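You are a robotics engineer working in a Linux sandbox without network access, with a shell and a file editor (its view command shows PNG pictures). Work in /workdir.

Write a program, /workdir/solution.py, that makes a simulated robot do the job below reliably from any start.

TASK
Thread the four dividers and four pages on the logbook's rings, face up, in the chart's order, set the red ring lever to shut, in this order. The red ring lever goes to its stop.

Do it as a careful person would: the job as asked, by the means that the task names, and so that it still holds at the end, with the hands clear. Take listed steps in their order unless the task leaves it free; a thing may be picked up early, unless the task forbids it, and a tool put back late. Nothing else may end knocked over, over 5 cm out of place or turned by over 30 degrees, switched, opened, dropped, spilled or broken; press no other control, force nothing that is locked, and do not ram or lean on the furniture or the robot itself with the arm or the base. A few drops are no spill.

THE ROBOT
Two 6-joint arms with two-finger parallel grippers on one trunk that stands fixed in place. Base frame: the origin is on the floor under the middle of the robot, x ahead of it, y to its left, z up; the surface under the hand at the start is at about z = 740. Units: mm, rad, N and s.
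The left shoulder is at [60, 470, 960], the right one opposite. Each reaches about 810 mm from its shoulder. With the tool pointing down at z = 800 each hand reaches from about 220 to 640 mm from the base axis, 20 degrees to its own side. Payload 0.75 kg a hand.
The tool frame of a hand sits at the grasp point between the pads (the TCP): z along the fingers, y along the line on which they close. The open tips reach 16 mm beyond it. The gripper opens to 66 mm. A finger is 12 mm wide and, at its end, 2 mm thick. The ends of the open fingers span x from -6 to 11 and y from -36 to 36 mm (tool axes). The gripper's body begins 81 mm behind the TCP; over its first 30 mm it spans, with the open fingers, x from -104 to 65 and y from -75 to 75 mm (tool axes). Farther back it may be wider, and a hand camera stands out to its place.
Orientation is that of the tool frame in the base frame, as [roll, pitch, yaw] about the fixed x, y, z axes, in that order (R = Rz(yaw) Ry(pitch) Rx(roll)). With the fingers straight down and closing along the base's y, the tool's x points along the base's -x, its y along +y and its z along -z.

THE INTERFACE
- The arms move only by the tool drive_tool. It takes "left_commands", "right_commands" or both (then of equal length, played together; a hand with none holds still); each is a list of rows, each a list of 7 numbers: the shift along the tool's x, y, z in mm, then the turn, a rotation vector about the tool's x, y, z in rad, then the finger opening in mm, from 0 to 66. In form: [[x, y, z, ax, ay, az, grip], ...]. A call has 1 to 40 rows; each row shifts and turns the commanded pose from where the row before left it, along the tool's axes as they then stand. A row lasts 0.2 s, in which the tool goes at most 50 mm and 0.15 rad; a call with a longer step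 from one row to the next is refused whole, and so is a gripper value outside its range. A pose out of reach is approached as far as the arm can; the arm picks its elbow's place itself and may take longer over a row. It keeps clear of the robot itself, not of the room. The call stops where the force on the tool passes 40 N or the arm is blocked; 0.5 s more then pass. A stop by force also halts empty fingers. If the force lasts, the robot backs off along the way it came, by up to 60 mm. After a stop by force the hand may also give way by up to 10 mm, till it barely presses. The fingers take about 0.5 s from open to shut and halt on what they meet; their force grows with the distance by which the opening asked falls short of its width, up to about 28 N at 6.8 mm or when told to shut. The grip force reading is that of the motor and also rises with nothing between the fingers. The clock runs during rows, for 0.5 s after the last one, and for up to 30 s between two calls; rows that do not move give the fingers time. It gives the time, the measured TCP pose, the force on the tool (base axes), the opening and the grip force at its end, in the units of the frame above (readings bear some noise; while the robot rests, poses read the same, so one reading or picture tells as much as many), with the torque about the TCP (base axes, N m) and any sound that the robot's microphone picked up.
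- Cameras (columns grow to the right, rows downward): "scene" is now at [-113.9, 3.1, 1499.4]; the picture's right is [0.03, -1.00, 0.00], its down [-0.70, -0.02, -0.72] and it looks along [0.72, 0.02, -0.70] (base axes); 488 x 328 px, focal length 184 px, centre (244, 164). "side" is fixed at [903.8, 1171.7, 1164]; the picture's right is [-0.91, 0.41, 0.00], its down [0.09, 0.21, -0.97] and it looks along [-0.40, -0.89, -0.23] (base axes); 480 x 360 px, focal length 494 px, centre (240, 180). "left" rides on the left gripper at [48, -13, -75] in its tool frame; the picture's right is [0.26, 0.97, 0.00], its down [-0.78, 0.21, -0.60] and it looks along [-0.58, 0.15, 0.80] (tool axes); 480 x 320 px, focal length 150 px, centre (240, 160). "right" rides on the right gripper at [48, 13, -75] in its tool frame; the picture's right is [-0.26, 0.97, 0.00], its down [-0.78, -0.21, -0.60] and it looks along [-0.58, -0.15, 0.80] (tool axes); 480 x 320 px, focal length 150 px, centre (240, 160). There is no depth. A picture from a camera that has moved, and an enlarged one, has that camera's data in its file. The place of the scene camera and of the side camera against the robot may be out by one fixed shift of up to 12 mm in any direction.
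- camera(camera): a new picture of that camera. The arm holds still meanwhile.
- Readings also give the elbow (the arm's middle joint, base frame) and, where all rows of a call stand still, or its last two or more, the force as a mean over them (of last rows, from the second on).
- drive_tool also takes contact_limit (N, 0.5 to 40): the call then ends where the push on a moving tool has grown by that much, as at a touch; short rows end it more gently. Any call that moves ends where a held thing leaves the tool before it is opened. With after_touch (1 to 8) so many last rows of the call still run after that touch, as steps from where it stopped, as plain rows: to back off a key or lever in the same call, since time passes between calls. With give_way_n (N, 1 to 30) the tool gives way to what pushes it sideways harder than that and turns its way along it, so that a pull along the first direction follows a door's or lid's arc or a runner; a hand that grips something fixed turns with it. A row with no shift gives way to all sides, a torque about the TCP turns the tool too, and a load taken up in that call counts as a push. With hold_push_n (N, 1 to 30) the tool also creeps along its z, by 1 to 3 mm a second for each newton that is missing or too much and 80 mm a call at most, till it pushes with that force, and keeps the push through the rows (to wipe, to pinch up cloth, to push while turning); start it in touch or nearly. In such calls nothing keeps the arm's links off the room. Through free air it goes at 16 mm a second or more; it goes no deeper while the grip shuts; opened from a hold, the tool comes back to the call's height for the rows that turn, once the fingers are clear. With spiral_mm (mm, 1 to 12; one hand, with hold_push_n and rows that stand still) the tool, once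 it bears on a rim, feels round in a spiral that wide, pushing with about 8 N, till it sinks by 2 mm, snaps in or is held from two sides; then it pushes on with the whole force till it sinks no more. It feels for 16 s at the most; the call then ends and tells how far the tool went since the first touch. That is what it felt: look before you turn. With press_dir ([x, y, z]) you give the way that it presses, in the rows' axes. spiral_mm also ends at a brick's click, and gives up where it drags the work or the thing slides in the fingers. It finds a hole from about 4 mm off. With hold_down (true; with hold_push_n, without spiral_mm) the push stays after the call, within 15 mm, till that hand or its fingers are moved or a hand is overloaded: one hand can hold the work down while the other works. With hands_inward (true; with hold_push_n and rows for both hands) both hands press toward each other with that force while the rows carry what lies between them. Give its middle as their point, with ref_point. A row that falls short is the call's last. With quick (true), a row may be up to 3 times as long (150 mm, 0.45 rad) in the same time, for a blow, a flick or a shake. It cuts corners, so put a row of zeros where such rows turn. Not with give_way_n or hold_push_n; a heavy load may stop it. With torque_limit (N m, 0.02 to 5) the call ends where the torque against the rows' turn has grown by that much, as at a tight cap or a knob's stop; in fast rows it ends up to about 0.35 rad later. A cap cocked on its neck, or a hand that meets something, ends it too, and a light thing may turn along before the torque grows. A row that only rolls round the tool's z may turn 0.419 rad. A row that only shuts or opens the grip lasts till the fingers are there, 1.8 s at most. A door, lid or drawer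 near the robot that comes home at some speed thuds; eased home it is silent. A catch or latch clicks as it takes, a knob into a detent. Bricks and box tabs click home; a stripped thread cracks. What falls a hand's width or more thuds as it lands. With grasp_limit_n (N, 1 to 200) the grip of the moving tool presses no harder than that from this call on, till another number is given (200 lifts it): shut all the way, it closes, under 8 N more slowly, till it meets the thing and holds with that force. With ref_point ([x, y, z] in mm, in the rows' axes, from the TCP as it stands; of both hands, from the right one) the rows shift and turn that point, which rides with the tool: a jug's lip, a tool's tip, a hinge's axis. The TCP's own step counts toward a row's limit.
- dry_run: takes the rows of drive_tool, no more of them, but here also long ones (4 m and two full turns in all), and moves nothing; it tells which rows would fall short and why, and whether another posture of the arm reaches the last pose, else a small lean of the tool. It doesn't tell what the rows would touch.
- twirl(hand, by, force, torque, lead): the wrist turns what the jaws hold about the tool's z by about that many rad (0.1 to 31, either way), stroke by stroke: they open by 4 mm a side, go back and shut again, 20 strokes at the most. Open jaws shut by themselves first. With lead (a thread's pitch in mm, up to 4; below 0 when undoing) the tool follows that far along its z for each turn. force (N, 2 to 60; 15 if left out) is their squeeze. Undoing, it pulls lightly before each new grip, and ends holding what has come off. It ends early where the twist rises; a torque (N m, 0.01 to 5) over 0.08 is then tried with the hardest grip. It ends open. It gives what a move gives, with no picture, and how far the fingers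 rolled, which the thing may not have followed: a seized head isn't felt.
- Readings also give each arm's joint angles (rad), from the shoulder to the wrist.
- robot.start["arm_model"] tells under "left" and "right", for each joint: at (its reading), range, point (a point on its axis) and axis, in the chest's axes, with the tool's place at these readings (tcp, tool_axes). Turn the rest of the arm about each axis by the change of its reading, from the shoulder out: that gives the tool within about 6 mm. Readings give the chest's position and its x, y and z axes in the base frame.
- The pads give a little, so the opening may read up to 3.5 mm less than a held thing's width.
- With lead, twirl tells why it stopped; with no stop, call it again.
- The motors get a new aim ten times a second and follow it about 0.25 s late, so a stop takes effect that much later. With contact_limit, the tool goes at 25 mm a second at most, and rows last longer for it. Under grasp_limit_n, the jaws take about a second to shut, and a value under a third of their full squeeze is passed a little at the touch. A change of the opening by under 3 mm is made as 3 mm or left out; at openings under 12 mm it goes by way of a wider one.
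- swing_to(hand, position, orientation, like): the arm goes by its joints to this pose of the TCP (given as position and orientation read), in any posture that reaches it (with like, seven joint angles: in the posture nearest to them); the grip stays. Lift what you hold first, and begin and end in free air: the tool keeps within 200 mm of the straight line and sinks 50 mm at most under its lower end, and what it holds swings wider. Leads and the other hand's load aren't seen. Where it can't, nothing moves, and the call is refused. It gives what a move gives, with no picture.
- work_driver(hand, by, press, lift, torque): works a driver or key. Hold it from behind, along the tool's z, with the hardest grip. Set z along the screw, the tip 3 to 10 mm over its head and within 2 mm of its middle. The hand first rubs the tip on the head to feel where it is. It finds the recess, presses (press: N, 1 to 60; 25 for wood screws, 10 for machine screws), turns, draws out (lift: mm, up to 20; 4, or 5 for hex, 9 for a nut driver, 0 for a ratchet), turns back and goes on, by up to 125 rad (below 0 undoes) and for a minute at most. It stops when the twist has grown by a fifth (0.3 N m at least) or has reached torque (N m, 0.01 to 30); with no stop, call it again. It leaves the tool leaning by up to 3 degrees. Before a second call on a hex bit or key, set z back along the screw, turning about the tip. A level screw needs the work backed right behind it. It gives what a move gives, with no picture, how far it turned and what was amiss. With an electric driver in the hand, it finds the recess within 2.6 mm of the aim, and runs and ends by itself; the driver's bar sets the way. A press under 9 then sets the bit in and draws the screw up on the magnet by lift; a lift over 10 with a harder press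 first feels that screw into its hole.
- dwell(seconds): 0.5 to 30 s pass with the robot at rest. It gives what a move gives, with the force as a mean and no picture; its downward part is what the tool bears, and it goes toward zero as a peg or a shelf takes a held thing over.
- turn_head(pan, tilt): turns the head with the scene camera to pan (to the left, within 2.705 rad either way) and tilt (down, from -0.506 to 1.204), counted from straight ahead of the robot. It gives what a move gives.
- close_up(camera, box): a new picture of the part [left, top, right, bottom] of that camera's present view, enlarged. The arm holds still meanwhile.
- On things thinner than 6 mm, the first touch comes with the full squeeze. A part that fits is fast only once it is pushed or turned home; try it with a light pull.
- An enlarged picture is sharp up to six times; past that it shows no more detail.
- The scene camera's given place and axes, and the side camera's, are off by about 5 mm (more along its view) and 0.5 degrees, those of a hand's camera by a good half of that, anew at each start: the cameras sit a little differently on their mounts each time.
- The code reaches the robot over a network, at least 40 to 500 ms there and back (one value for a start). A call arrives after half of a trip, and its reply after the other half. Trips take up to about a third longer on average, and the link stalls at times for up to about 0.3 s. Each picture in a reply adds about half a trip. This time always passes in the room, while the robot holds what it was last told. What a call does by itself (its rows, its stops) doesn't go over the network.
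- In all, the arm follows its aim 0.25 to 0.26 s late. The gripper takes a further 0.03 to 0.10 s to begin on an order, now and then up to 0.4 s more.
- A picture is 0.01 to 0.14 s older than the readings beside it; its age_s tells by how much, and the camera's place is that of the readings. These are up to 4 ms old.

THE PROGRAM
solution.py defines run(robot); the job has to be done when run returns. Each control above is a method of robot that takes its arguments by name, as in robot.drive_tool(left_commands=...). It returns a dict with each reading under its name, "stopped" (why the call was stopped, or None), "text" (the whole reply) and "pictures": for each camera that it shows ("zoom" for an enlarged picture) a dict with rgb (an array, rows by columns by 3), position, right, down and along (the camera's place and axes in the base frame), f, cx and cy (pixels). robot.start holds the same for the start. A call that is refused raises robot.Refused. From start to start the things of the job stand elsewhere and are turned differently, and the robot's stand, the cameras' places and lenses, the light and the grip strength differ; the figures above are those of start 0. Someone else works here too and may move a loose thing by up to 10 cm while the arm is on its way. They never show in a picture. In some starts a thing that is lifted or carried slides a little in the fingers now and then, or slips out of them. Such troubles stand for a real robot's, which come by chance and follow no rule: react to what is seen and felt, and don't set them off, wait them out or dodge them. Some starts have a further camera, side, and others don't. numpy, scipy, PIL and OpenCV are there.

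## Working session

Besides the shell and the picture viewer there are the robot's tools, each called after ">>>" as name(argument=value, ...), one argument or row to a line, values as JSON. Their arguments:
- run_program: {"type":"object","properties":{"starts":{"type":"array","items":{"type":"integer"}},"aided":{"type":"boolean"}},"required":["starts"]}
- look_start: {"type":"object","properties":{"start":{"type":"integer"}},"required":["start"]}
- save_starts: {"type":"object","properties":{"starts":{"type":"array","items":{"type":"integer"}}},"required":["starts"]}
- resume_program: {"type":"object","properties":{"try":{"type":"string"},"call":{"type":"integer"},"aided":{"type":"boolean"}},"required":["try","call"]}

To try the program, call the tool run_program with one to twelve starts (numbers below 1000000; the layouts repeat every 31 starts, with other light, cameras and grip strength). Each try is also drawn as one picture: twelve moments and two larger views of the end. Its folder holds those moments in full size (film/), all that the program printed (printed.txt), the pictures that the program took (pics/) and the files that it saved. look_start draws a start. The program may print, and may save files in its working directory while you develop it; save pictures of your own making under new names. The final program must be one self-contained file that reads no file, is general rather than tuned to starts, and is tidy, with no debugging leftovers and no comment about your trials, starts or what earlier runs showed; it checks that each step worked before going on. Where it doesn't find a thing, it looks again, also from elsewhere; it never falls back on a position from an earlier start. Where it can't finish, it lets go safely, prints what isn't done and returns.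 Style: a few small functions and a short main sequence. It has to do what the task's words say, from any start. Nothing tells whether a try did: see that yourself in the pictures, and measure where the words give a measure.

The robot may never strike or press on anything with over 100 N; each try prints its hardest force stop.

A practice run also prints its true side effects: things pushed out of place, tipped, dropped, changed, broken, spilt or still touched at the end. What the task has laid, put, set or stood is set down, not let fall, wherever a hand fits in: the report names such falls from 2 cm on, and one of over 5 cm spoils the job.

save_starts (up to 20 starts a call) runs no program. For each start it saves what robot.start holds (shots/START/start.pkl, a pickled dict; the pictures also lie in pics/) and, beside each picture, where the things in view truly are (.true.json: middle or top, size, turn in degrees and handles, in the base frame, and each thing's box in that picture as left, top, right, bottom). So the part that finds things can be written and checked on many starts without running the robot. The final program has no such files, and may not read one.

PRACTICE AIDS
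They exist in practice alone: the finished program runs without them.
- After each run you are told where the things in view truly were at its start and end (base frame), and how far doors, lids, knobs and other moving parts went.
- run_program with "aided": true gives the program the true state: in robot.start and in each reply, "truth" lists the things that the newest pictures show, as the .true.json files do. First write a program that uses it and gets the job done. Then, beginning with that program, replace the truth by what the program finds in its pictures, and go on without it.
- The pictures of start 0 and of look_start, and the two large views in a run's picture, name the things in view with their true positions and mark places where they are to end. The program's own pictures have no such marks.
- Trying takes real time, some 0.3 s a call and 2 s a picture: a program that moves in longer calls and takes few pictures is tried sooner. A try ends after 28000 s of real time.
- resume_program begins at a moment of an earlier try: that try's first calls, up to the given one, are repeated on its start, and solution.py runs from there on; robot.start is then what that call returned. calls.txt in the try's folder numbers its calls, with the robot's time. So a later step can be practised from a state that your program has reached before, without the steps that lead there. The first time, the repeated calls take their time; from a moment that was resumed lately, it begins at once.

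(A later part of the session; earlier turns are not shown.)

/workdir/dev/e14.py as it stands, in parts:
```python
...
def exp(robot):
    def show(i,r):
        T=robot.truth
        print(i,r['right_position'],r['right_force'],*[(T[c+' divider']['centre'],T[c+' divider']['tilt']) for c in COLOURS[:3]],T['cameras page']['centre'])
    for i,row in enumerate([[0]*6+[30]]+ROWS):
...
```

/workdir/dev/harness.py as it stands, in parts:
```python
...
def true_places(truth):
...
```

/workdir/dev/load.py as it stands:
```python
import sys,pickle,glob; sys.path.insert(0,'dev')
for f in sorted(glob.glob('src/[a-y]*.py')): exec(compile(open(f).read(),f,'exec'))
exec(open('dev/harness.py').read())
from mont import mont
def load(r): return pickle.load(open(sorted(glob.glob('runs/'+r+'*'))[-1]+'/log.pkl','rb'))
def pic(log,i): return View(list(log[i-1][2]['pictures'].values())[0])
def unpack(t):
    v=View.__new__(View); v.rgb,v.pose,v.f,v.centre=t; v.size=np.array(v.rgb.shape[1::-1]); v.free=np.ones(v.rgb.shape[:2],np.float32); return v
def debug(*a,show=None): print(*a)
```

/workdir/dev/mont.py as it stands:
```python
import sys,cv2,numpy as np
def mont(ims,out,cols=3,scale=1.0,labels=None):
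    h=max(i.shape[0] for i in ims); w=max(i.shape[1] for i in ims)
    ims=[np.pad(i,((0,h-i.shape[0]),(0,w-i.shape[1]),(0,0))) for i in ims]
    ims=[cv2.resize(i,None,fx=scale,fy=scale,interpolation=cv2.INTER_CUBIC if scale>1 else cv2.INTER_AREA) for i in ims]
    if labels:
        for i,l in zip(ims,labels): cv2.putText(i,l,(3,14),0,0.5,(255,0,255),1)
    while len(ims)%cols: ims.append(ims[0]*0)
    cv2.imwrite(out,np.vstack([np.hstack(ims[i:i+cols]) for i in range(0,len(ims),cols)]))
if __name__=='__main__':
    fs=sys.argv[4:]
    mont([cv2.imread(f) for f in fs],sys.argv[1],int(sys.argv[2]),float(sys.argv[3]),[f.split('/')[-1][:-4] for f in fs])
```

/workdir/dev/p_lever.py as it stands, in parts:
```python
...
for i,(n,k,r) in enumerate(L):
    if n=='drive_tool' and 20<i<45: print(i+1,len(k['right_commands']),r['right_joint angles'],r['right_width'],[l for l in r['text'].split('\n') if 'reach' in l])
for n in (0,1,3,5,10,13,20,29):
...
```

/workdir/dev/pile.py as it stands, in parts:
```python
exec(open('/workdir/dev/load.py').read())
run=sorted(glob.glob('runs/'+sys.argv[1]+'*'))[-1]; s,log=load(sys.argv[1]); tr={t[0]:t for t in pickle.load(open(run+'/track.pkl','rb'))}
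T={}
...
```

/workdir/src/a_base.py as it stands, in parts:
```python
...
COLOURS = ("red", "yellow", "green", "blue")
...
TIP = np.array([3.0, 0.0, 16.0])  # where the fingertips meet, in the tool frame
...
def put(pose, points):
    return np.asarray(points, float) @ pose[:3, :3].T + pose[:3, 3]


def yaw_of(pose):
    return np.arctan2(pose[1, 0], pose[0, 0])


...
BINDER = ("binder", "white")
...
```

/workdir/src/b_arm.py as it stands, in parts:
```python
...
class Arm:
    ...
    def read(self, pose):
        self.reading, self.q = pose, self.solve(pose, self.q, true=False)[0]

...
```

```bash
cd /workdir && cat src/e_job.py; cat dev/harness.py
```

```text
# ---------------------------------------------------------------- the job

HANGING = frame((360, 24, 935), turn([0, np.pi / 2, 0]))  # hung upright, even a page stays flat
RELEASE = 30  # the opening at which a sheet is let go
# The holes' way onto the posts, as (to the left, up) from their tips. A page is hooked on
# and drawn back a little, because it would buckle if it were pushed.
STROKE = {"divider": [(0, 6), (0, -13)], "page": [(3.7, 2.6), (-3, -3.7), (-4.5, -16)]}
PIVOT = np.array([-71, 32, 3.4])  # of the lever, in the binder's frame


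def raised(pose, height):
    return frame((0, 0, height)) @ pose


def backed(pose, distance):
    return pose @ frame((0, 0, -distance))


def side_grip(arm, kind, x, depth, z=0, heading=90, pitch=0, roll=0):
    """A grip on the edge of a sheet that faces this arm, in the sheet's frame."""
    if arm.side == "left":
        return tool_at((x, LEFT_EDGE[kind] - depth, z), -heading, pitch, 180 - roll)
    return tool_at((x, depth - 98, z), heading, pitch, roll)


def park(arm):
    arm.opening = 66
    arm.swing(tool_at((330, 470 * arm.sign, 1030), 0, 90, -90))


class Job:
    def __init__(self, robot):
        self.left, self.right = Arm(robot, "left"), Arm(robot, "right")
        self.scene = Scene(robot)
        self.places, self.blocks, self.tried, self.sheet, self.pile = self.scene.places, [], [], None, 0

    def look_around(self):
        """Find everything, and read the order off the chart."""
        for arm in (self.left, self.right):
            arm.jaws(0)
            arm.empty_width = arm.width
            debug("empty", arm.width)
            park(arm)
        self.scene.survey()
        self.blocks = [box for colour in COLOURS for box in rack_boxes(self.places["page", colour])]
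        return self.scene.read_chart()

    def obstacles(self, but=None):
        """What a hand has to keep clear of; the overhanging edge of a page gives a little."""
        lying = [sheet_box(kind, raised(pose, -4 * (kind == "page")))
                 for (kind, colour), pose in self.places.items() if (kind, colour) not in (BINDER, but)]
        return FURNITURE + self.blocks + lying

    def choose_grip(self, arm, thing):
        """The pinch on the sheet's overhanging corner that leaves most room, and its opening."""
        kind, sheet = thing[0], self.places[thing]
        corner = put(sheet @ side_grip(arm, kind, -85.5, 0), TIP)
        others = [box for box in self.obstacles(thing) if gap_to([corner], [box]) < 200]
        shapes = {opening: hand_points(arm.sign, opening) for opening in (26, 34, 42)}

        def rate(angles, inset, depth, sink, opening):
            grip = sheet @ side_grip(arm, kind, inset - 85.5, depth, -sink, *angles)
            fingers, body = (put(grip, points) for points in shapes[opening])
            room = min(9, 2 * gap_to(fingers, [sheet_box(kind, sheet)]), gap_to(fingers, others),
                       gap_to(np.r_[body, body - 25 * grip[:3, 2]], others) - 7)
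            bite = (put(grip, TIP) - corner) @ grip[:3, 2]
            rating = room + .3 * inset + .7 * min(bite, 15 if kind == "page" else 13) + 8 * abs(grip[2, 1])
            return rating * (room > 2), angles, grip, opening, (inset, depth, sink, *angles, opening, room, bite)

        choices = [max((rate(angles, *rest) for rest in product((8, 12), (12, 15, 18), (1, 4), shapes)), key=itemgetter(0))
                   for angles in product(range(30, 91, 12), range(36, 61, 8), (0, 15, 30))]
        choices.sort(key=lambda choice: 3 * self.tried.count((thing, choice[1])) - choice[0])
        for rating, angles, grip, opening, info in choices:
            astray = frame((-8, 0, -15)) @ grip
            if rating and arm.reaches(raised(backed(grip, 30), 70), backed(astray, 35), astray):
                debug("grip", thing, np.array(info))
                self.tried.append((thing, angles))
                return grip, opening
        raise Trouble("there is no room to take hold of it")

    def pick(self, thing):
        """Lift the sheet by a corner."""
        place = self.scene.locate(thing)
        arm = self.left if place[1, 3] > 0 else self.right
        grip, opening = self.choose_grip(arm, thing)
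        arm.swing(raised(backed(grip, 30), 70))
        fix_hand(arm, self.scene)
        arm.opening = opening
        arm.go(raised(backed(grip, 30), 8))
        view = fix_hand(arm, self.scene)
        if not view or not lies_at(view, thing, place):
            raise Trouble("it is not where it was seen")
        for lower, back in ((5, 24), (4, 10), (0, 0)):  # the lower finger has to pass under the edge
            arm.settle(grip @ frame((0, lower * arm.sign, -back)), 1.5)
        if span(arm.pose, grip) > 5:
            raise Trouble("the fingers do not get round its corner")
        pick_snap(self, arm, thing)  # debug
        if thing[0] == "page":  # lift the corner first, so that the slanting pinch does not crease it
            arm.jaws(8)
            pick_snap(self, arm, thing)  # debug
            arm.glide(raised(grip, 7) @ frame((0, -9 * arm.sign, 0)), pace=6)
            pick_snap(self, arm, thing)  # debug
        arm.jaws(0)
        pick_snap(self, arm, thing)  # debug
        if not arm.holds:
            raise Trouble("the fingers missed it")
        self.sheet = HeldSheet(thing, arm, self.places.pop(thing))
        arm.go(raised(grip, 40), frame((40, -30 * arm.sign, 1000 - place[2, 3])) @ grip, pace=20)

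    def hand_over(self):
        """Pass the sheet to the other hand. That takes it near its foot, where there is most
        room beside the binder, but a page has to be threaded by the middle of its edge."""
        sheet, giver = self.sheet, self.sheet.arm
        taker = self.right if giver is self.left else self.left
        grip = side_grip(taker, sheet.thing[0], 0 if taker is self.right and sheet.thing[0] == "page" else -60, 20)
        taker.opening = 56
        sheet.flatten()
        giver.swing(sheet.tool_for(HANGING))
        taker.swing(backed(HANGING @ grip, 65))
        fix_hand(giver, self.scene, sheet)
        fix_hand(taker, self.scene, sheet)
        sheet.locate(self.scene)
        if span(sheet.pose(), HANGING) > 30 and giver.reaches(sheet.tool_for(HANGING)):
            giver.go(sheet.tool_for(HANGING), pace=12)
            sheet.locate(self.scene)
        place = sheet.pose()
        taker.go(backed(place @ grip, 35), place @ grip, pace=15)
        taker.settle(place @ grip, 2, 2)
        taker.jaws(0)
        debug("width", giver.width, taker.width)
        if not taker.holds:
            raise Trouble("the other hand missed it")
        self.sheet = HeldSheet(sheet.thing, taker, place)
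        giver.jaws(50)
        giver.go(backed(giver.pose, 60))

    def room_at(self, pose):
        """How far the open right hand would be from anything but the binder."""
        return gap_to(put(pose, np.concatenate(hand_points(self.right.sign, RELEASE))), self.obstacles())

    def first_clear(self, ways):
        """The first of these lists of poses that the right hand reaches with room to spare."""
        for poses in ways:
            if all(self.room_at(pose) > 10 and self.right.posture(pose) is not None for pose in poses):
                debug("pitch", round(-np.degrees(np.arcsin(poses[0][2, 2]))))
                return poses
        raise Trouble("there is no room for the hand beside the binder")

    def watch_posts(self):
        """Put the left hand's camera where it sees the posts from the side, past its own fingers."""
        binder = self.places[BINDER]
        for distance, slope, heading in ((190, 45, 0), (200, 38, 15), (230, 33, 20), (270, 30, 25), (330, 28, 25)):
            eye = POSTS.mean(0) + distance * np.array([0, np.cos(np.radians(slope)), np.sin(np.radians(slope))])
            pose = binder @ tool_at(eye, heading - 90, slope + 10, -90) @ frame(TIP - self.left.mount[:3, 3])
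            if self.left.reaches(pose):
                debug("watch", distance)
                self.left.opening = 66
                return self.left.swing(pose)
        raise Trouble("the left hand cannot get a view of the posts")

    def bring_to_posts(self):
        arm, sheet, binder = self.right, self.sheet, self.places[BINDER]
        above = binder @ tool_at((0, -5, 72), 90, 28, 0) @ frame(-sheet.drooping()[:3, 3])
        arm.swing(raised(backed(above, 60), 40))
        self.watch_posts()
        if apart(binder, self.scene.locate(BINDER)) > 8:
            raise Trouble("the binder has been moved")
        fix_hand(self.left, self.scene, sheet)
        arm.go(above)
        sheet.held = sheet.drooping()
        fix_hand(arm, self.scene, sheet)

    def holes(self):
        """Where the sheet's holes are from the posts' tips, in the binder's axes."""
        holes = self.sheet.find_holes(self.scene, self.left)
        debug("holes", (put(inv(self.places[BINDER]), holes) - POSTS).ravel())
        return put(inv(self.places[BINDER]), holes) - POSTS

    def aligned(self, holes, spot, tilt=0):
        """The right hand's pose that brings these holes to a spot of the stroke."""
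        binder, holes = self.places[BINDER], POSTS + holes
        turning = turn([-tilt, 0, 0]) @ swivel(holes[1] - holes[0], (1, 0, 0))
        move = frame(POSTS.mean(0) + (0, *spot), turning) @ frame(-holes.mean(0))
        return binder @ move @ inv(binder) @ self.right.pose

    def are_on(self, holes, depth):
        return self.sheet.seen_well and holes[:, 2].max() < -depth and abs(holes[:, :2]).max() < 3.8

    def stroke(self, first, *rest, depth):
        """Line the holes up and put them over the posts. Tells whether both are on by that depth."""
        holes = self.holes()
        for _ in range(5):
            if (holes[:, 1:] < (-4, 2)).all(1).any():  # its edge is caught behind a post
                return False
            self.right.settle(self.aligned(holes, first), .8)
            holes = self.holes()
            if (abs(holes - (0, *first)) < (1.2, 1.3, 2)).all():
                break
        way = [self.aligned(holes, spot) for spot in rest]
        for _ in range(4):
            self.right.glide(*way)
            holes = self.holes()
            debug("HOLES", self.sheet.thing, _, holes.ravel(), round(rest[-1][1], 1))
            if self.are_on(holes, depth):
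                return True
            way = [self.aligned(holes * (1, 1, 0), (-1, -2))]  # draws on a page that rests on the tips
            if self.sheet.thing[0] == "divider" or holes[:, 1].min() < -3.8 or self.room_at(*way) < 5:
                break
        return False

    def stays_on(self):
        """Loosen the pinch, so that the page springs back, and pinch it again if it has come off."""
        self.right.jaws(12)
        holes = self.holes()  # debug
        debug("LOOSE", holes.ravel(), self.sheet.seen_well)
        if self.are_on(holes, 5):
            return True
        self.right.jaws(0)
        return False

    def thread(self):
        """Hold the sheet as flat as the room allows, and try the stroke from above."""
        sheet, kind, start = self.sheet, self.sheet.thing[0], self.right.pose
        first, *_, last = spots = STROKE[kind]
        for shortfall in (4, 5, 6, 8):
            holes, hanging_free = self.holes(), (sheet.held, sheet.bend)
            low, = self.first_clear([self.aligned(holes, last, tilt)] for tilt in np.arange(-.25, .3, .025))
            above = frame(self.places[BINDER][:3, 1:3] @ np.subtract(first, last)) @ raised(low, 12)
            self.right.go(raised(above, 20), pace=10)
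            self.right.glide(above, pace=5)
            if kind == "divider":  # its stiff edge has to end just above the pile, so as not to drop on it
                depth = POSTS[0, 2] - self.pile - 1 + LEFT_EDGE[kind] * low[2, 2]
                if self.stroke(first, (0, -depth), depth=depth - shortfall):
                    return
            elif self.stroke(*spots, depth=4.5) and self.stays_on():
                return
            self.right.glide(above, pace=5)
            self.right.go(start, pace=10)
            sheet.held, sheet.bend = hanging_free
        raise Trouble("its holes do not go onto the posts")

    def lay_down(self):
        """Let the threaded sheet's free edge down on the lower finger, and draw that out."""
        edge = -108 if self.sheet.thing == TAB_AT_FOOT else -98
        start, ends = (0, (0, -30, -60)) if self.sheet.thing[0] == "page" else (-60, (-60,))
        poses = self.first_clear(
            [raised(self.places[BINDER], self.pile) @ tool_at(tip, heading, pitch, 0) @ frame((0, RELEASE / 2, 0))
             for tip in (((start + x) / 2, edge + 13, z / 2 + 22), (x, edge + 5, z), (x, edge - 14, z))]
            for z, x, heading, pitch in product(range(13, 55, 5), ends, (90, 70, 50), range(30, 61, 3)))
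        debug("lay", put(inv(self.places[BINDER]) @ poses[1], TIP - (0, RELEASE / 2, 0)) - (0, 0, self.pile))
        self.right.jaws(RELEASE)
        self.sheet = None
        self.right.glide(*poses, pace=7)
        self.right.go(raised(poses[-1], 50), raised(backed(poses[-1], 30), 110))

    def file(self, thing):
        if not self.sheet:
            self.pick(thing)
        self.hand_over()
        if self.sheet.arm is self.left:
            self.hand_over()
        self.bring_to_posts()
        self.thread()
        self.lay_down()
        park(self.left)
        park(self.right)

    def is_filed(self, thing):
        if self.sheet:
            return False
        binder = self.scene.locate(BINDER)
        pose = self.scene.check(thing, raised(binder, self.pile + 1), .25)[0]
        return pose is not None and apart(pose, binder) < 7

    def lever_arc(self, binder):
        """An arm that can turn the lever up about its pivot, and its poses on the way.
        A binder that lies too far off for that is drawn a little nearer meanwhile."""
        for pull, pitch, arm in product((0, 40), range(60, 35, -4), (self.right, self.left)):
            grip = frame(-PIVOT) @ tool_at((-93.5, 32, 7), 0, pitch, -90)
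            arc = [binder @ frame(PIVOT - (pull * share, 0, 0), turn([0, np.radians(44) * share, 0])) @ grip
                   for share in np.linspace(0, 1, 5)]
            if arm.reaches(raised(arc[0], 70), arc[0], raised(arc[-1], -10), backed(arc[-1], 25)):
                debug("lever pitch", pitch, arm.side, pull)
                return arm, arc
        raise Trouble("the lever is out of reach")

    def shut_rings(self):
        """Take the lever by its sides and turn it up."""
        binder = self.scene.locate(BINDER)
        arm, arc = self.lever_arc(binder)
        arm.opening = RELEASE
        arm.swing(raised(arc[0], 70))
        fix_hand(arm, self.scene)
        arm.go(backed(raised(arc[0], 8), 22))
        view = fix_hand(arm, self.scene)
        if not view or not lies_at(view, BINDER, binder):
            raise Trouble("the binder is not where it was seen")
        arm.settle(arc[0], 1.2)
        arm.jaws(0)
        if arm.width < 10:
            raise Trouble("the fingers missed the lever")
        lever_snap(self, None)
        for pose in arc[1:]:
            arm.settle(pose, 1.5, 2)
            lever_snap(self, pose)
        arm.jaws(RELEASE)
        arm.glide(backed(arm.pose, 25), pace=6)
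        arm.swing(raised(arc[0], 90))
        park(arm)

    def rings_are_shut(self):
        """The shut lever stands up, so there is no red where the open one's end lies."""
        end = put(self.scene.locate(BINDER), grid((-98, -93, 3), (29, 35, 3), (11, 11, 1)))
        view = self.scene.view(end[0], 6)
        debug("red", sample(coloured(view, "red"), view.pixel(end)[None]).mean())
        return sample(coloured(view, "red"), view.pixel(end)[None]).mean() < .2

    def draw_back(self):
        """Get the hands clear after a step has failed; a sheet that is still held stays so."""
        if self.sheet and not self.sheet.arm.holds:
            self.sheet = None
        holder = self.sheet and self.sheet.arm
        for arm in sorted((self.left, self.right), key=lambda arm: arm is holder):
            arm.doubt += np.diag(arm.SPREAD / 8) ** 2
            with suppress(Trouble):
                if arm is not holder and arm.opening == 0:
                    arm.jaws(RELEASE)
                clear = raised(arm.pose, 40) if arm is holder else backed(arm.pose, 40)
                arm.go(clear, raised(clear, max(0, 950 - clear[2, 3])), pace=15)
            with suppress(Trouble, arm.robot.Refused):
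                if arm is holder:
                    arm.swing(self.sheet.tool_for(HANGING))
                else:
                    park(arm)
                arm.anchor()

    def put_aside(self):
        """Lay a sheet that cannot be filed on the table in front of the robot."""
        arm, self.sheet = self.sheet.arm, None
        spot = flat(300, 44, 0, TABLE + 20) @ side_grip(arm, "page", 0, 20, pitch=45)
        with suppress(Trouble):
            arm.swing(raised(spot, 160))
            arm.go(spot, pace=10)
        self.draw_back()

    def achieve(self, action, done, tries=5):
        for _ in range(tries):
            try:
                action()
            except (Trouble, self.left.robot.Refused) as trouble:
                print("trying again, because", trouble, len(LOG))
                self.draw_back()
            if done():
                return
        raise Trouble("no try worked")


def run(robot):
    job, order = Job(robot), []
    try:
        job.achieve(lambda: order.extend(job.look_around()), lambda: order)
        while order:
            job.achieve(lambda: job.file(order[0]), lambda: job.is_filed(order[0]))
            order.pop(0)
            job.pile += 1
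        job.achieve(job.shut_rings, job.rings_are_shut)
        print("All eight sheets are on the rings, and the rings are shut.")
    except Trouble as trouble:
        if job.sheet:
            job.put_aside()
        print(f"Stopped, because {trouble}. Not done:", *[f"the {colour} {kind}," for kind, colour in order], "the ring lever.")

# ---- dev harness
import pickle, time, os, traceback
np.set_printoptions(precision=1, suppress=True, linewidth=200)
LOG = []
PAGE_NAMES = {'shut down page': 'blue', 'cameras page': 'green', 'batteries page': 'yellow', 'start up page': 'red'}
def draw_fit(v, T, E, k=2, gam=.7):
    im = cv2.resize((255*(v.rgb[..., ::-1]/255.)**gam).astype(np.uint8), None, fx=k, fy=k, interpolation=cv2.INTER_CUBIC)
    im[cv2.resize(v.free, im.shape[1::-1]) < .5, 0] = 120
    g, U, n, seen = match_edges(v, T, E, 2)
    for u, a, w in zip(v.pixel(E[:, :3], T), g, U):
        if abs(u).max() < 2000: cv2.circle(im, tuple(int(t) for t in np.round(u*k*16-8)), 18, (0, 255, 0) if a and np.linalg.norm(u-w) < 1.2 else (255, 0, 255), -1, cv2.LINE_AA, 4)
    return im
QUIET = set()
DBG = []
def debug(*a, show=None):
    if a[0] in QUIET: return
    DBG.append(' '.join(map(str, (len(LOG),) + a)))
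    for i, part in enumerate(show or []):
        cv2.imwrite(f'fit{len(LOG):03d}_{a[0]}_{i}.jpg', draw_fit(*part))
class Spy:
    def __init__(s, robot):
        s._r = robot; s.start = robot.start; s.Refused = robot.Refused; s.truth = {t['name']: t for t in robot.start.get('truth', [])}
    def __getattr__(s, name):
        def f(**k):
            r = getattr(s._r, name)(**k); LOG.append((name, k, r))
            s.truth.update({t['name']: t for t in r.get('truth', [])})
            if r['stopped']: print(len(LOG), 'STOPPED', r['stopped'])
            for line in r['text'].split('\n'):
                if 'sound' in line or 'heard' in line: print(len(LOG), line)
            return r
        return f
def true_places(truth):
    P = {}
    for n, t in truth.items():
        if n in PAGE_NAMES:
            c = np.array(t['own_corners']); d = c[3]+c[2]-c[0]-c[1]; a = np.arctan2(d[1], d[0])
            P['page', PAGE_NAMES[n]] = flat(*c.mean(0)[:2], a, LEVEL['page']) @ frame((0, 44, 0))
        elif 'divider' in n:
            P['divider', n.split()[0]] = flat(*t['centre'][:2], np.radians(t['yaw']+90), LEVEL['divider']) @ frame((0, 44, 0))
        elif 'binder' in n:
            P[BINDER] = flat(*t['centre'][:2], np.radians(t['yaw']+90), LEVEL['binder']) @ frame((0, 32, 0))
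    return P
def dzoom(robot, cam, p, k):
    v = View(robot.camera(camera=cam)['pictures'][cam]) if cam != 'side' or 'side' not in robot.start['pictures'] else View(robot.start['pictures']['side'])
    h = v.size/k/2; u = np.clip(v.pixel(p), h, v.size-h)
    return View(robot.close_up(camera=cam, box=[*map(float, u-h), *map(float, u+h)])['pictures']['zoom'])
main_run = run
def run(robot):
    robot = Spy(robot)
    try: exp(robot)
    except Trouble as t: print(len(LOG), 'TROUBLE', t, traceback.extract_tb(t.__traceback__)[2].name)
    except Exception: traceback.print_exc(-2, file=__import__('sys').stdout)
    finally: open('dbg.txt', 'w').write('\n'.join(DBG)+'\n'); pickle.dump(TRACK, open('track.pkl', 'wb')); pickle.dump((robot.start, LOG), open('log.pkl', 'wb'))
def tname(th): return {v: k for k, v in PAGE_NAMES.items()}[th[1]] if th[0] == 'page' else th[1]+' divider'
SNAP = True
def snap(job, th, S=None):
    if not SNAP: return
    r = job.robot; t = r.truth[tname(th)]; p = np.array(t['centre'])
    v = job.scene.view(p, 4.5)
    if 'side' in r.start['pictures']: dzoom(r, 'side', p, 3.5)
    t = r.truth[tname(th)]
    debug('snap', th, np.array(t.get('own_corners', t['centre'])).astype(int).tolist(), t.get('yaw'), t.get('tilt'), 'w', job.left.width, job.right.width, show=None if S is None else [(v, v.pose, placed(S, OUTLINE[th]))])

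def lever_snap(job, goal):
    r = job.robot; B = job.places[BINDER]; p = put(B, (-80, 32, 20))
    job.scene.view(p, 6)
    if 'side' in r.start['pictures']: dzoom(r, 'side', p, 6)
    r.camera(camera='right')
    debug('lever', put(inv(B) @ job.right.pose, TIP - (0, 33, 0)), job.right.force, r.truth['red ring lever'].get('now'), r.truth['logbook binder']['centre'], r.truth['logbook binder']['yaw'])
TRACK = []; JOB = []
_play = Arm.play
def play(self, postures, **k):
    try: _play(self, postures, **k)
    finally: TRACK.append((len(LOG), self.side, self.pose, self.opening, self.errors.copy(), dict(JOB[0].places) if JOB and hasattr(JOB[0], 'places') else {}))
Arm.play = play
_init = Job.__init__
def init(self, robot): _init(self, robot); JOB.append(self)
Job.__init__ = init
def pick_snap(job, arm, th): pass
```

```bash
cd /workdir && ls runs | tail -12; for d in runs/038*; do echo $d; grep -h LOOSE $d/dbg.txt | cut -c1-110; done 2>/dev/null | head -70; ls runs/038*/ | head -20
```

```text
034_start74
035_start47
036_start47
037_start47
038_start10342
038_start1266
038_start155109
038_start2387
038_start31036
038_start372013
038_start620356
038_start930022
runs/038_start10342
171 LOOSE [  0.1  -1.2 -21.2  -0.1  -1.2 -21.7] True
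321 LOOSE [  0.2  -0.7 -18.3   0.    0.9 -18.4] True
457 LOOSE [  0.1  -1.3 -17.8  -0.1  -1.2 -17.5] True
587 LOOSE [  1.5   0.7 -15.9   1.2   0.8 -16.2] True
runs/038_start1266
140 LOOSE [ -0.3  -1.1 -21.1  -0.3  -0.8 -21.3] True
293 LOOSE [  1.2  -0.9 -18.4   1.2   0.5 -19.2] True
436 LOOSE [  0.    0.8 -17.1  -0.1  -0.  -16.7] True
560 LOOSE [  0.1  -1.2 -15.5   0.3  -1.2 -16.1] True
runs/038_start155109
161 LOOSE [ -0.9  -0.1 -20.4  -1.   -0.6 -20.2] True
283 LOOSE [ -0.3  -0.2 -18.6  -0.6  -0.3 -18.5] True
416 LOOSE [  0.1  -1.4 -17.6  -0.   -1.  -17.5] True
543 LOOSE [ -0.5  -1.  -15.4  -0.7  -1.  -15.3] True
runs/038_start2387
137 LOOSE [ -0.1  -0.3 -21.1  -0.2  -0.1 -21.2] True
280 LOOSE [  0.3  -0.  -18.7   0.1  -0.2 -18.4] True
434 LOOSE [  0.7  -1.2 -17.6   0.5  -0.9 -17.4] True
559 LOOSE [  0.3  -1.2 -15.3   0.    0.7 -15.8] True
runs/038_start31036
140 LOOSE [  0.3  -1.2 -21.5   0.1  -0.4 -21.6] True
273 LOOSE [  0.5  -0.5 -18.6   0.3  -0.2 -18.9] True
410 LOOSE [ -0.2  -1.3 -18.1  -0.3  -1.5 -17.6] True
565 LOOSE [  0.2  -1.6 -17.1  -0.   -1.6 -16.6] True
runs/038_start372013
150 LOOSE [  0.5  -0.6 -21.    0.4  -0.1 -21.2] True
285 LOOSE [ -1.    0.  -18.3  -0.8   0.1 -18.5] True
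423 LOOSE [ -0.1  -1.1 -17.6  -0.3  -1.  -17.3] True
590 LOOSE [ -0.1  -1.3 -16.   -0.3  -1.4 -15.8] True
runs/038_start620356
137 LOOSE [  1.2  -0.6 -20.    1.1   0.6 -21.1] True
273 LOOSE [  1.1  -0.4 -18.6   0.9   0.6 -18.9] True
413 LOOSE [ -1.1   1.  -18.4  -1.3  -1.  -17.3] True
539 LOOSE [ -1.   -0.7 -15.8  -1.2  -1.  -15.8] True
runs/038_start930022
133 LOOSE [  1.   -0.2 -20.6   0.8   0.5 -20.6] True
262 LOOSE [ -0.9  -0.6 -18.7  -1.2   0.2 -18.9] True
402 LOOSE [ -1.3   0.6 -18.6  -1.4  -0.9 -17.9] True
544 LOOSE [ -0.4  -0.6 -15.4  -0.7  -0.9 -15.2] True
runs/038_start10342/:
calls.txt
dbg.txt
film
film.png
fit010_check_0.jpg
fit011_check_0.jpg
fit012_check_0.jpg
fit013_check_0.jpg
fit014_check_0.jpg
fit015_check_0.jpg
fit016_check_0.jpg
fit017_check_0.jpg
fit018_check_0.jpg
fit020_check_0.jpg
fit023_fix_0.jpg
fit025_fix_0.jpg
fit037_fix_0.jpg
fit038_fix_0.jpg
fit039_sheet_0.jpg
```

```bash
cd /workdir && python3 dev/lev.py 038 2>&1 | tail -40; cat dev/lev.py; cat dev/replay.py
```

```text
038_start10342 [ -99.6 -447.2 282.3] 44.9 t0 [ -99.6 -447.2 282.3] 36.4 t0 [ -99.6 -447.2 282.3] 25.9 t1 [ -99.6 -447.2 282.3] 4.5 t0 [ -99.6 -447.2 282.3] -0.0 t1 [0, 1, 0, -2]
038_start1266 [ -41.6 -460.1 282. ] 45.0 t0 [ -41.6 -460.1 282. ] 45.0 t0 [ -41.6 -460.1 282. ] 35.9 t1 [ -41.6 -460.1 282. ] 10.1 t0 [ -41.6 -460.1 282. ] -0.0 t0 [-2, -1, 1, 0]
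038_start155109 [-92.6 32.  8. ] 45.0 t0 [-92.6 29.6  9.5] 41.6 t0 [-89.5 31.5 14.1] 33.6 t1 [-87.8 31.4 17.8] 15.6 t0 [-85.  32.8 21.6] -0.0 t0 [-1, -2, -2, -2]
038_start2387 [-90.7 31.5  7.2] 45.0 t0 [-91.4 30.4  9.6] 38.4 t0 [-89.7 31.2 13.4] 27.4 t0 [-87.3 32.6 19.2] 1.6 t0 [-84.3 33.7 20.3] -0.0 t0 [-1, -2, -2, -2]
038_start31036 [-91.7 31.2  6.1] 45.0 t0 [-90.7 30.2 10.1] 37.5 t0 [-90.6 31.7 12.6] 25.8 t0 [-87.1 31.4 18.4] 8.2 t0 [-84.3 32.1 21. ] -0.0 t0 [0, 0, 1, 0]
038_start372013 [-93.5 31.8  7. ] 45.0 t0 [-94.  30.6  9.1] 40.0 t0 [-91.3 32.  13.7] 30.2 t0 [-88.2 31.9 17.9] 17.7 t0 [-84.5 33.2 21.9] -0.0 t0 [-2, -1, 0, 0]
038_start620356 [-92.7 28.9  3.3] 45.0 t0 [-92.5 30.8 10. ] 34.8 t1 [-89.9 30.8 13.3] 23.7 t1 [-87.7 32.4 18.2] 12.4 t1 [-85.  32.2 20.5] 0.6 t1 [0, 0, 0, -1]
038_start930022 [-93.4 29.7  6.2] 45.0 t0 [-91.6 29.6 10.4] 36.0 t0 [-91.2 30.9 13.7] 25.6 t0 [-86.8 32.8 18.8] 7.1 t0 [-86.3 32.5 22.1] -0.0 t0 [0, 0, -1, -1]
exec(open('dev/load.py').read())
for run in sorted(glob.glob('runs/'+sys.argv[1]+'*')):
    L=[l for l in open(run+'/dbg.txt') if ' lever [' in l]
    if not L: continue
    s,log=pickle.load(open(run+'/log.pkl','rb')); out=[]
    for l in L:
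        T={t['name']:t for t in log[int(l.split()[0])-2][2]['truth']}
        out.append(l[l.index('['):l.index(']')+1].replace('  ',' ')+f" {l.split(']')[2].split()[0]} t{max(T[c+' divider']['tilt'] for c in COLOURS)}")
    b=T['logbook binder']['yaw']
    print(run[5:],*out,[int(T[c+' divider']['yaw']-b) for c in COLOURS])
# replay.py RUN : rerun the current src on a logged run, and save the state before each find_holes / locate
exec(open('/workdir/dev/load.py').read())
import copy
class Fake:
    Refused=KeyError
    def __init__(s,start,log): s.start,s.log,s.i,s.truth=start,log,0,{}
    def __getattr__(s,name):
        if name.startswith('__'): raise AttributeError
        def f(**k):
            if s.i>=len(s.log): raise EOFError
            n,kk,r=s.log[s.i]; s.i+=1
            if n!=name: print('diverged',s.i,n,name); raise EOFError
            return r
        return f
    def __deepcopy__(s,memo): return None
if __name__=='__main__' and sys.argv[0].endswith('replay.py'):
    def debug(*a,**k): pass
    def lever_snap(job,g): job.left.robot.camera(camera='right')
    S=[]
    def wrap(name):
        old=getattr(HeldSheet,name)
        def f(self,*a):
            c=copy.deepcopy((self,)+a)
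            for o in (c[0].arm,)+c[1:]: o.whole.rgb=o.whole.free=None
            S.append((name,R.i,c)); return old(self,*a)
        setattr(HeldSheet,name,f)
    wrap('find_holes'); wrap('locate')
    R=Fake(*load(sys.argv[1]))
    try: main_run(R)
    except EOFError: pass
    os.makedirs('cases',exist_ok=True)
    pickle.dump([(n,i,c,R.log[i:i+2]) for n,i,c in S],open(f'cases/{sys.argv[1]}.pkl','wb')); print(sys.argv[1],len(S),R.i,len(R.log))
```

```bash
cd /workdir && cat dev/load.py; ls runs/038_start620356 | grep -v fit; cat runs/038_start620356/printed.txt; python3 - <<'E'
exec(open('dev/load.py').read())
for run in sorted(glob.glob('runs/038*')):
    s,log=pickle.load(open(run+'/log.pkl','rb'))
    for n,k,r in log[::-1]:
        T={t['name']:t for t in r.get('truth',[])}
        if 'red ring lever' in T:
            print(run, T['red ring lever'].get('now'), r['time'], len(log)); break
E
awk '$1>=128 && $1<=160' runs/038_start1266/dbg.txt | cut -c1-170; sed -n 136,156p runs/038_start1266/calls.txt | cut -c1-200
```

```text
import sys,pickle,glob; sys.path.insert(0,'dev')
for f in sorted(glob.glob('src/[a-y]*.py')): exec(compile(open(f).read(),f,'exec'))
exec(open('dev/harness.py').read())
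from mont import mont
def load(r): return pickle.load(open(sorted(glob.glob('runs/'+r+'*'))[-1]+'/log.pkl','rb'))
def pic(log,i): return View(list(log[i-1][2]['pictures'].values())[0])
def unpack(t):
    v=View.__new__(View); v.rgb,v.pose,v.f,v.centre=t; v.size=np.array(v.rgb.shape[1::-1]); v.free=np.ones(v.rgb.shape[:2],np.float32); return v
def debug(*a,show=None): print(*a)
calls.txt
dbg.txt
film
film.png
log.pkl
pics
printed.txt
solution.py
track.pkl
All eight sheets are on the rings, and the rings are shut.
131 binder [ 0.   0.   0.   0.2  0.4 -0.1] 0.94
131 sheet [-0.3 -0.  -0.7  0.1 -0.1  0.1  0.1  0.   0.  -0.1  0.   0.3] 0.81
131 rims [ 0.1 -0.2  0.3  0.1 -0.2  0.4] [[11, 16], [16, 14]]
131 holes [-0.4  3.4  1.3 -0.3  3.6  1.2]
134 binder [ 0.   0.  -0.   0.2  0.2 -0.2] 0.95
134 sheet [  0.1  -0.2  -0.1   2.6  -0.5  -0.1 -19.6  -0.6   3.2   0.8   0.7   0.2] 0.74
134 rims [-0.2 -1.1  0.5  1.3 -1.   0.8] [[13, 8], [10, 15]]
134 holes [ 2.5  4.1 -1.4  3.5  2.9 -2.6]
134 HOLES ('page', 'blue') 0 [ 2.5  4.1 -1.4  3.5  2.9 -2.6] -16
137 binder [ 0.  -0.   0.   0.2  0.3 -0.1] 0.96
137 sheet [-0.4  0.2  0.5 -0.9  0.2 -0.1 -0.9  0.1  0.2  0.1  0.5 -1.1] 0.75
137 rims [ 0.6 -0.2 -0.4  0.7 -0.4  1.3] [[11, 8], [10, 12]]
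137 holes [ 0.1 -2.  -5.9 -0.3 -1.4 -5.6]
137 HOLES ('page', 'blue') 1 [ 0.1 -2.  -5.9 -0.3 -1.4 -5.6] -16
140 binder [-0.  -0.  -0.   0.3  0.3 -0.2] 0.96
140 sheet [  1.2   3.8 -11.1   0.8  -1.    0.4  14.5   0.1  -0.2   3.8  -1.3  -4.7] 0.86
140 rims [ 0.1 -0.3  0.6  0.2 -0.1  0.4] [[15, 12], [14, 16]]
140 holes [ -0.3  -1.1 -21.1  -0.3  -0.8 -21.3]
140 LOOSE [ -0.3  -1.1 -21.1  -0.3  -0.8 -21.3] True
140 pitch 57
140 lay [  0. -93.  13.]
148 check ('binder', 'white') 0.97 [-0. -0.  0.]
149 check ('page', 'blue') 0.89 [-0.9  0.9 -0.9]
150 check ('divider', 'green') 0.88 [ 0.  0. -0.]
151 grip ('divider', 'green') [12.  12.   1.  30.  36.   0.  34.   9.  13.8]
153 fix right [-0.3 -0.7 -1.9 -0.2  0.2 -0.3] 1.4 138 188
155 fix right [-0.3 -0.4 -0.7  0.1  0.   0.1] 0.7 90 133
155 target 0.98 [-0.4 -0.2  0. ]
136 255.2 s close_up
137 255.7 s close_up
138 258.3 s drive_tool
139 258.6 s close_up
140 259.1 s close_up
141 262.9 s drive_tool
142 271.4 s drive_tool
143 273.7 s drive_tool
144 277.4 s drive_tool
145 278.4 s swing_to
146 284.4 s drive_tool
147 285.5 s swing_to
148 285.8 s close_up
149 286.5 s close_up
150 287.1 s close_up
151 293.3 s dry_run
152 296.9 s drive_tool
153 297.2 s camera
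154 299.6 s drive_tool
155 300.0 s camera
156 302.7 s drive_toolTraceback (most recent call last):
  File "<stdin>", line 7, in <module>
KeyError: 'time'
```

```bash
cd /workdir && awk '$1>=428 && $1<=475' runs/038_start372013/dbg.txt | cut -c1-170; sed -n 430,470p runs/038_start372013/calls.txt | cut -c1-140
```

```text
429 check ('binder', 'white') 0.94 [-0.1 -0.1 -0. ]
430 check ('page', 'yellow') 0.83 [-1.3  0.  -2.5]
431 check ('divider', 'red') 0.88 [ 0.1 -0.   0. ]
432 grip ('divider', 'red') [12.  12.   1.  30.  36.   0.  34.   9.  13.8]
434 fix right [ 0.9  1.3 -1.3  0.   0.1  0.1] 1.4 94 114
436 fix right [ 0.  -0.1 -0.4  0.1  0.1  0.2] 0.7 60 71
436 target 0.97 [ 0. -0. -0.]
451 check ('binder', 'white') 0.94 [ 0.  0. -0.]
452 check ('divider', 'red') 0.39 [-0.3  0.4 -1.5]
453 check ('divider', 'red') 0.88 [0. 0. 0.]
454 grip ('divider', 'red') [12.  12.   1.  42.  36.   0.  34.   9.  14.3]
456 fix right [ 0.   0.4 -0.3  0.1 -0.  -0.1] 0.4 103 124
458 fix right [ 0.1 -0.1 -0.1 -0.   0.   0. ] 0.2 65 80
458 target 1.0 [-0.  0.  0.]
470 fix right [-0.3  1.  -0.  -0.3 -0.3  0.1] 0.7 285 301
471 fix left [ 1.1  0.1 -1.6 -0.2  0.3  0. ] 0.9 101 120
472 sheet [ 0.4  0.9 -4.3 -0.8 -0.5 -0.3  0.  -0.   0.  -0.   0.   0. ] 0.94
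430 779.1 s close_up
431 779.6 s close_up
432 784.1 s dry_run
433 788.8 s drive_tool
434 789.1 s camera
435 791.5 s drive_tool
436 791.8 s camera
437 794.5 s drive_tool
438 796.2 s drive_tool
439 798.0 s drive_tool
440 800.0 s drive_tool
441 801.8 s drive_tool
442 803.6 s drive_tool
443 805.2 s drive_tool
444 806.8 s drive_tool
445 808.4 s drive_tool
446 809.4 s drive_tool
447 810.4 s swing_to
448 813.6 s drive_tool
449 817.2 s drive_tool
450 818.3 s swing_to
451 818.5 s close_up
452 819.2 s close_up
453 819.7 s close_up
454 824.5 s dry_run
455 828.3 s drive_tool
456 828.5 s camera
457 830.7 s drive_tool
458 831.0 s camera
459 833.6 s drive_tool
460 835.2 s drive_tool
461 836.8 s drive_tool
462 838.6 s drive_tool
463 840.2 s drive_tool
464 842.0 s drive_tool
465 843.6 s drive_tool
466 845.0 s drive_tool
467 848.3 s drive_tool
468 851.1 s drive_tool
469 855.6 s drive_tool
470 855.9 s camera
```

```bash
cd /workdir && python3 - <<'E'
exec(open('dev/load.py').read())
for run in sorted(glob.glob('runs/038*')):
    s,log=pickle.load(open(run+'/log.pkl','rb'))
    for n,k,r in log[::-1]:
        T={t['name']:t for t in r.get('truth',[])}
        if 'red ring lever' in T:
            print(run, T['red ring lever'].get('now'), len(log)); break
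run='runs/038_start372013'
s,log=pickle.load(open(run+'/log.pkl','rb'))
tr=pickle.load(open(run+'/track.pkl','rb'))
for n,side,pose,op,err,pl in tr:
    if 433<=n<=467 and side=='right' and ('divider','red') in pl:
        r=log[n-1][2]
        print(n,put(inv(pl['divider','red'])@pose,TIP),op,r['right_force'],r['right_width'],r['right_joint angles'])
print(pl)
E
```

```text
runs/038_start10342 -0.0 622
runs/038_start1266 -0.0 595
runs/038_start155109 -0.0 577
runs/038_start2387 -0.0 594
runs/038_start31036 -0.0 599
runs/038_start372013 -0.0 623
runs/038_start620356 -0.0 574
runs/038_start930022 -0.0 579
433 [-90.6 -95.6  92.9] 66 [-0.1, -1.0, 2.2] 66.0 [0.117, 0.143, 0.0, 2.382, 2.189, 0.496, -0.887]
435 [-92.5 -95.2  30. ] 34 [0.4, -0.2, 3.0] 34.0 [0.124, 0.363, 0.0, 2.395, 2.468, 0.648, -1.204]
437 [-94.3 -95.1   9.6] 34 [-0.3, -0.7, -0.8] 34.0 [0.126, 0.435, 0.0, 2.389, 2.522, 0.696, -1.271]
438 [-94.8 -94.8   8. ] 34 [0.1, 0.9, -3.1] 34.0 [0.126, 0.44, 0.0, 2.388, 2.52, 0.698, -1.276]
439 [-92.7 -96.2   9.5] 34 [2.4, -0.3, -2.4] 34.0 [0.122, 0.44, 0.0, 2.386, 2.52, 0.702, -1.281]
440 [-84.5 -89.9   1.3] 34 [0.7, 0.5, -1.6] 34.0 [0.141, 0.478, 0.0, 2.346, 2.538, 0.689, -1.283]
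441 [-83.4 -92.2   0.8] 34 [0.9, -0.5, -1.4] 34.0 [0.136, 0.48, 0.0, 2.344, 2.541, 0.691, -1.283]
442 [-75.  -84.6  -3.4] 34 [1.6, 1.0, -1.7] 34.0 [0.154, 0.506, 0.0, 2.306, 2.545, 0.677, -1.269]
443 [-71.4 -86.7   3.6] 34 [0.4, -1.0, 0.5] 34.0 [0.145, 0.496, 0.0, 2.306, 2.538, 0.689, -1.278]
444 [-77.4 -84.2  -4.5] 34 [-2.2, -0.2, -2.3] 34.0 [0.155, 0.506, 0.0, 2.309, 2.545, 0.679, -1.272]
448 [-107.7 -100.1  142.7] 34 [0.4, 0.2, -3.3] 34.0 [0.11, -0.051, 0.0, 2.365, 1.587, 0.396, -0.243]
449 [-230.3 -215.4  235.4] 66 [-0.7, 0.3, -3.3] 66.0 [0.003, -0.206, 0.0, 1.871, -0.035, 1.545, 0.065]
455 [ -92.8 -100.7   86.8] 66 [0.4, 0.8, 2.0] 66.0 [-0.003, 0.209, 0.0, 2.302, 1.728, 0.649, -0.689]
457 [ -92.8 -102.8   24.5] 34 [-0.7, -1.5, 2.0] 34.0 [-0.005, 0.412, 0.0, 2.311, 1.997, 0.716, -1.023]
459 [ -93.3 -103.     3.1] 34 [2.2, 0.7, -1.8] 34.0 [-0.003, 0.485, 0.0, 2.306, 2.072, 0.745, -1.124]
460 [ -92.4 -103.     6. ] 34 [0.7, 0.2, -0.5] 34.0 [-0.007, 0.478, 0.0, 2.304, 2.061, 0.747, -1.105]
461 [ -91.2 -101.8    8.1] 34 [1.6, 0.9, 0.4] 34.0 [0.0, 0.473, 0.0, 2.304, 2.073, 0.745, -1.103]
462 [-82.1 -94.   -0.7] 34 [1.6, 0.9, -0.7] 34.0 [0.023, 0.517, 0.0, 2.26, 2.093, 0.737, -1.112]
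463 [-81.5 -93.6   0.4] 34 [1.2, 0.3, 0.4] 34.0 [0.026, 0.513, 0.0, 2.262, 2.1, 0.735, -1.108]
464 [-74.7 -86.7  -2.6] 34 [1.2, 0.7, -0.9] 34.0 [0.045, 0.534, 0.0, 2.232, 2.11, 0.73, -1.098]
465 [-73.6 -86.2  -2. ] 34 [0.9, 1.7, -0.3] 34.0 [0.047, 0.534, 0.0, 2.229, 2.11, 0.726, -1.094]
466 [-73.4 -87.1  -1.7] 0 [0.6, -0.4, 2.0] 8.8 [0.045, 0.534, 0.0, 2.229, 2.11, 0.728, -1.098]
{('binder', 'white'): array([[  1. ,  -0. ,   0. , 479. ],
       [  0. ,   1. ,   0. , -99. ],
       [  0. ,   0. ,   1. , 742.6],
       [  0. ,   0. ,   0. ,   1. ]])}
```

View /workdir/runs/038_start620356/film.png

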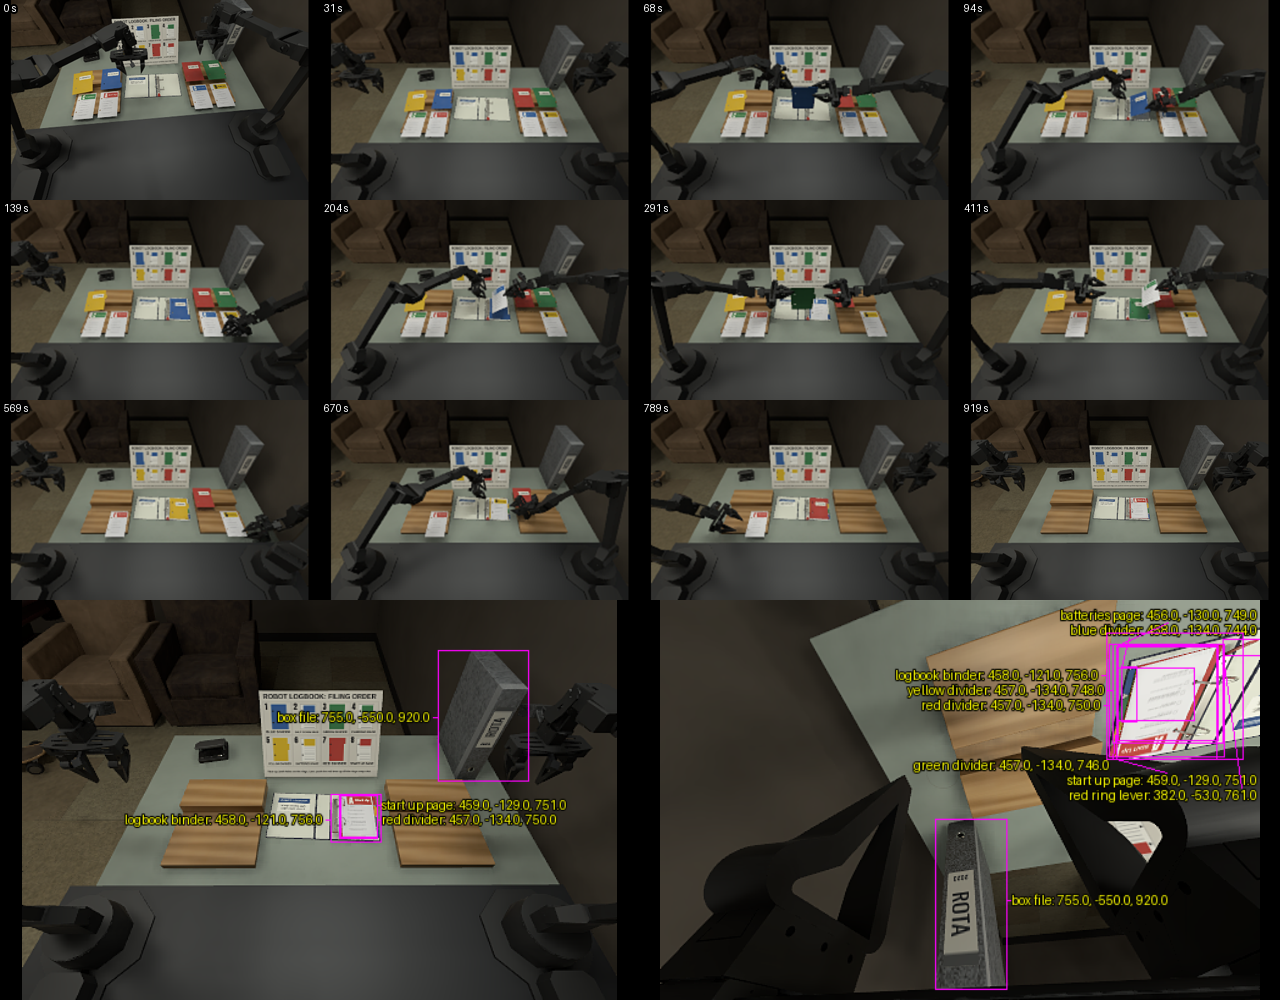

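```bash
cd /workdir && ls shots | tr '\n' ' '; python3 - <<'E'
exec(open('dev/load.py').read())
import json
for st in range(31):
    f=glob.glob(f'shots/{st}/**/*scene*.true.json',recursive=True)
    if not f: continue
    J=json.load(open(f[0])); J=J if isinstance(J,list) else J.get('things',J)
    P=true_places({t['name']:t for t in J})
    B=P[BINDER]
    print(st,B[:2,3].round(),round(np.degrees(yaw_of(B))),[P['page',c][:2,3].round().astype(int).tolist() for c in COLOURS if ('page',c) in P])
E
```

```text
0 1 10 11 12 13 14 15 16 17 18 19 2 20 21 22 23 24 25 26 27 28 29 3 30 4 5 6 7 8 9 0 [457. -76.] 0 [[330, 292], [330, -398], [330, 426], [330, -264]]
1 [462. -41.] -7 [[380, 342], [380, -348], [380, 476], [380, -214]]
2 [461. -36.] -4 [[380, 342], [380, -348], [380, 476], [380, -214]]
3 [509. -32.] 2 [[380, 342], [380, -348], [380, 476], [380, -214]]
4 [445. -40.] -10 [[380, 342], [380, -348], [380, 476], [380, -214]]
5 [454. -31.] -7 [[380, 342], [380, -348], [380, 476], [380, -214]]
6 [443. -34.] -11 [[380, 342], [380, -348], [380, 476], [380, -214]]
7 [476. -51.] -5 [[380, 342], [380, -348], [380, 476], [380, -214]]
8 [477. -43.] 6 [[380, 342], [380, -348], [380, 476], [380, -214]]
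9 [448. -55.] -3 [[380, 342], [380, -348], [380, 476], [380, -214]]
10 [ 419. -150.] -1 [[380, 242], [380, -448], [380, 376], [380, -314]]
11 [460. -31.] -5 [[380, 342], [380, -348], [380, 476], [380, -214]]
12 [517. -43.] 0 [[380, 342], [380, -348], [380, 476], [380, -214]]
13 [ 484. -103.] 1 [[380, 292], [380, -398], [380, 426], [380, -264]]
14 [464. -39.] -10 [[380, 342], [380, -348], [380, 476], [380, -214]]
15 [457. -92.] -3 [[330, 292], [330, -398], [330, 426], [330, -264]]
16 [515. -31.] 1 [[380, 342], [380, -348], [380, 476], [380, -214]]
17 [439. -79.] 2 [[330, 292], [330, -398], [330, 426], [330, -264]]
18 [497. -39.] 11 [[380, 342], [380, -348], [380, 476], [380, -214]]
19 [497. -35.] -9 [[380, 342], [380, -348], [380, 476], [380, -214]]
20 [ 441. -152.] -4 [[380, 242], [380, -448], [380, 376], [380, -314]]
21 [421. -86.] 9 [[380, 292], [380, -398], [380, 426], [380, -264]]
22 [506. -31.] 5 [[380, 342], [380, -348], [380, 476], [380, -214]]
23 [490. -56.] -2 [[380, 342], [380, -348], [380, 476], [380, -214]]
24 [442. -37.] 15 [[380, 342], [380, -348], [380, 476], [380, -214]]
25 [448. -40.] 5 [[380, 342], [380, -348], [380, 476], [380, -214]]
26 [519. -38.] -17 [[380, 342], [380, -348], [380, 476], [380, -214]]
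27 [439. -95.] -5 [[330, 292], [330, -398], [330, 426], [330, -264]]
28 [449. -29.] 5 [[380, 342], [380, -348], [380, 476], [380, -214]]
29 [ 428. -148.] -3 [[380, 242], [380, -448], [380, 376], [380, -314]]
30 [443. -43.] -3 [[380, 342], [380, -348], [380, 476], [380, -214]]
```

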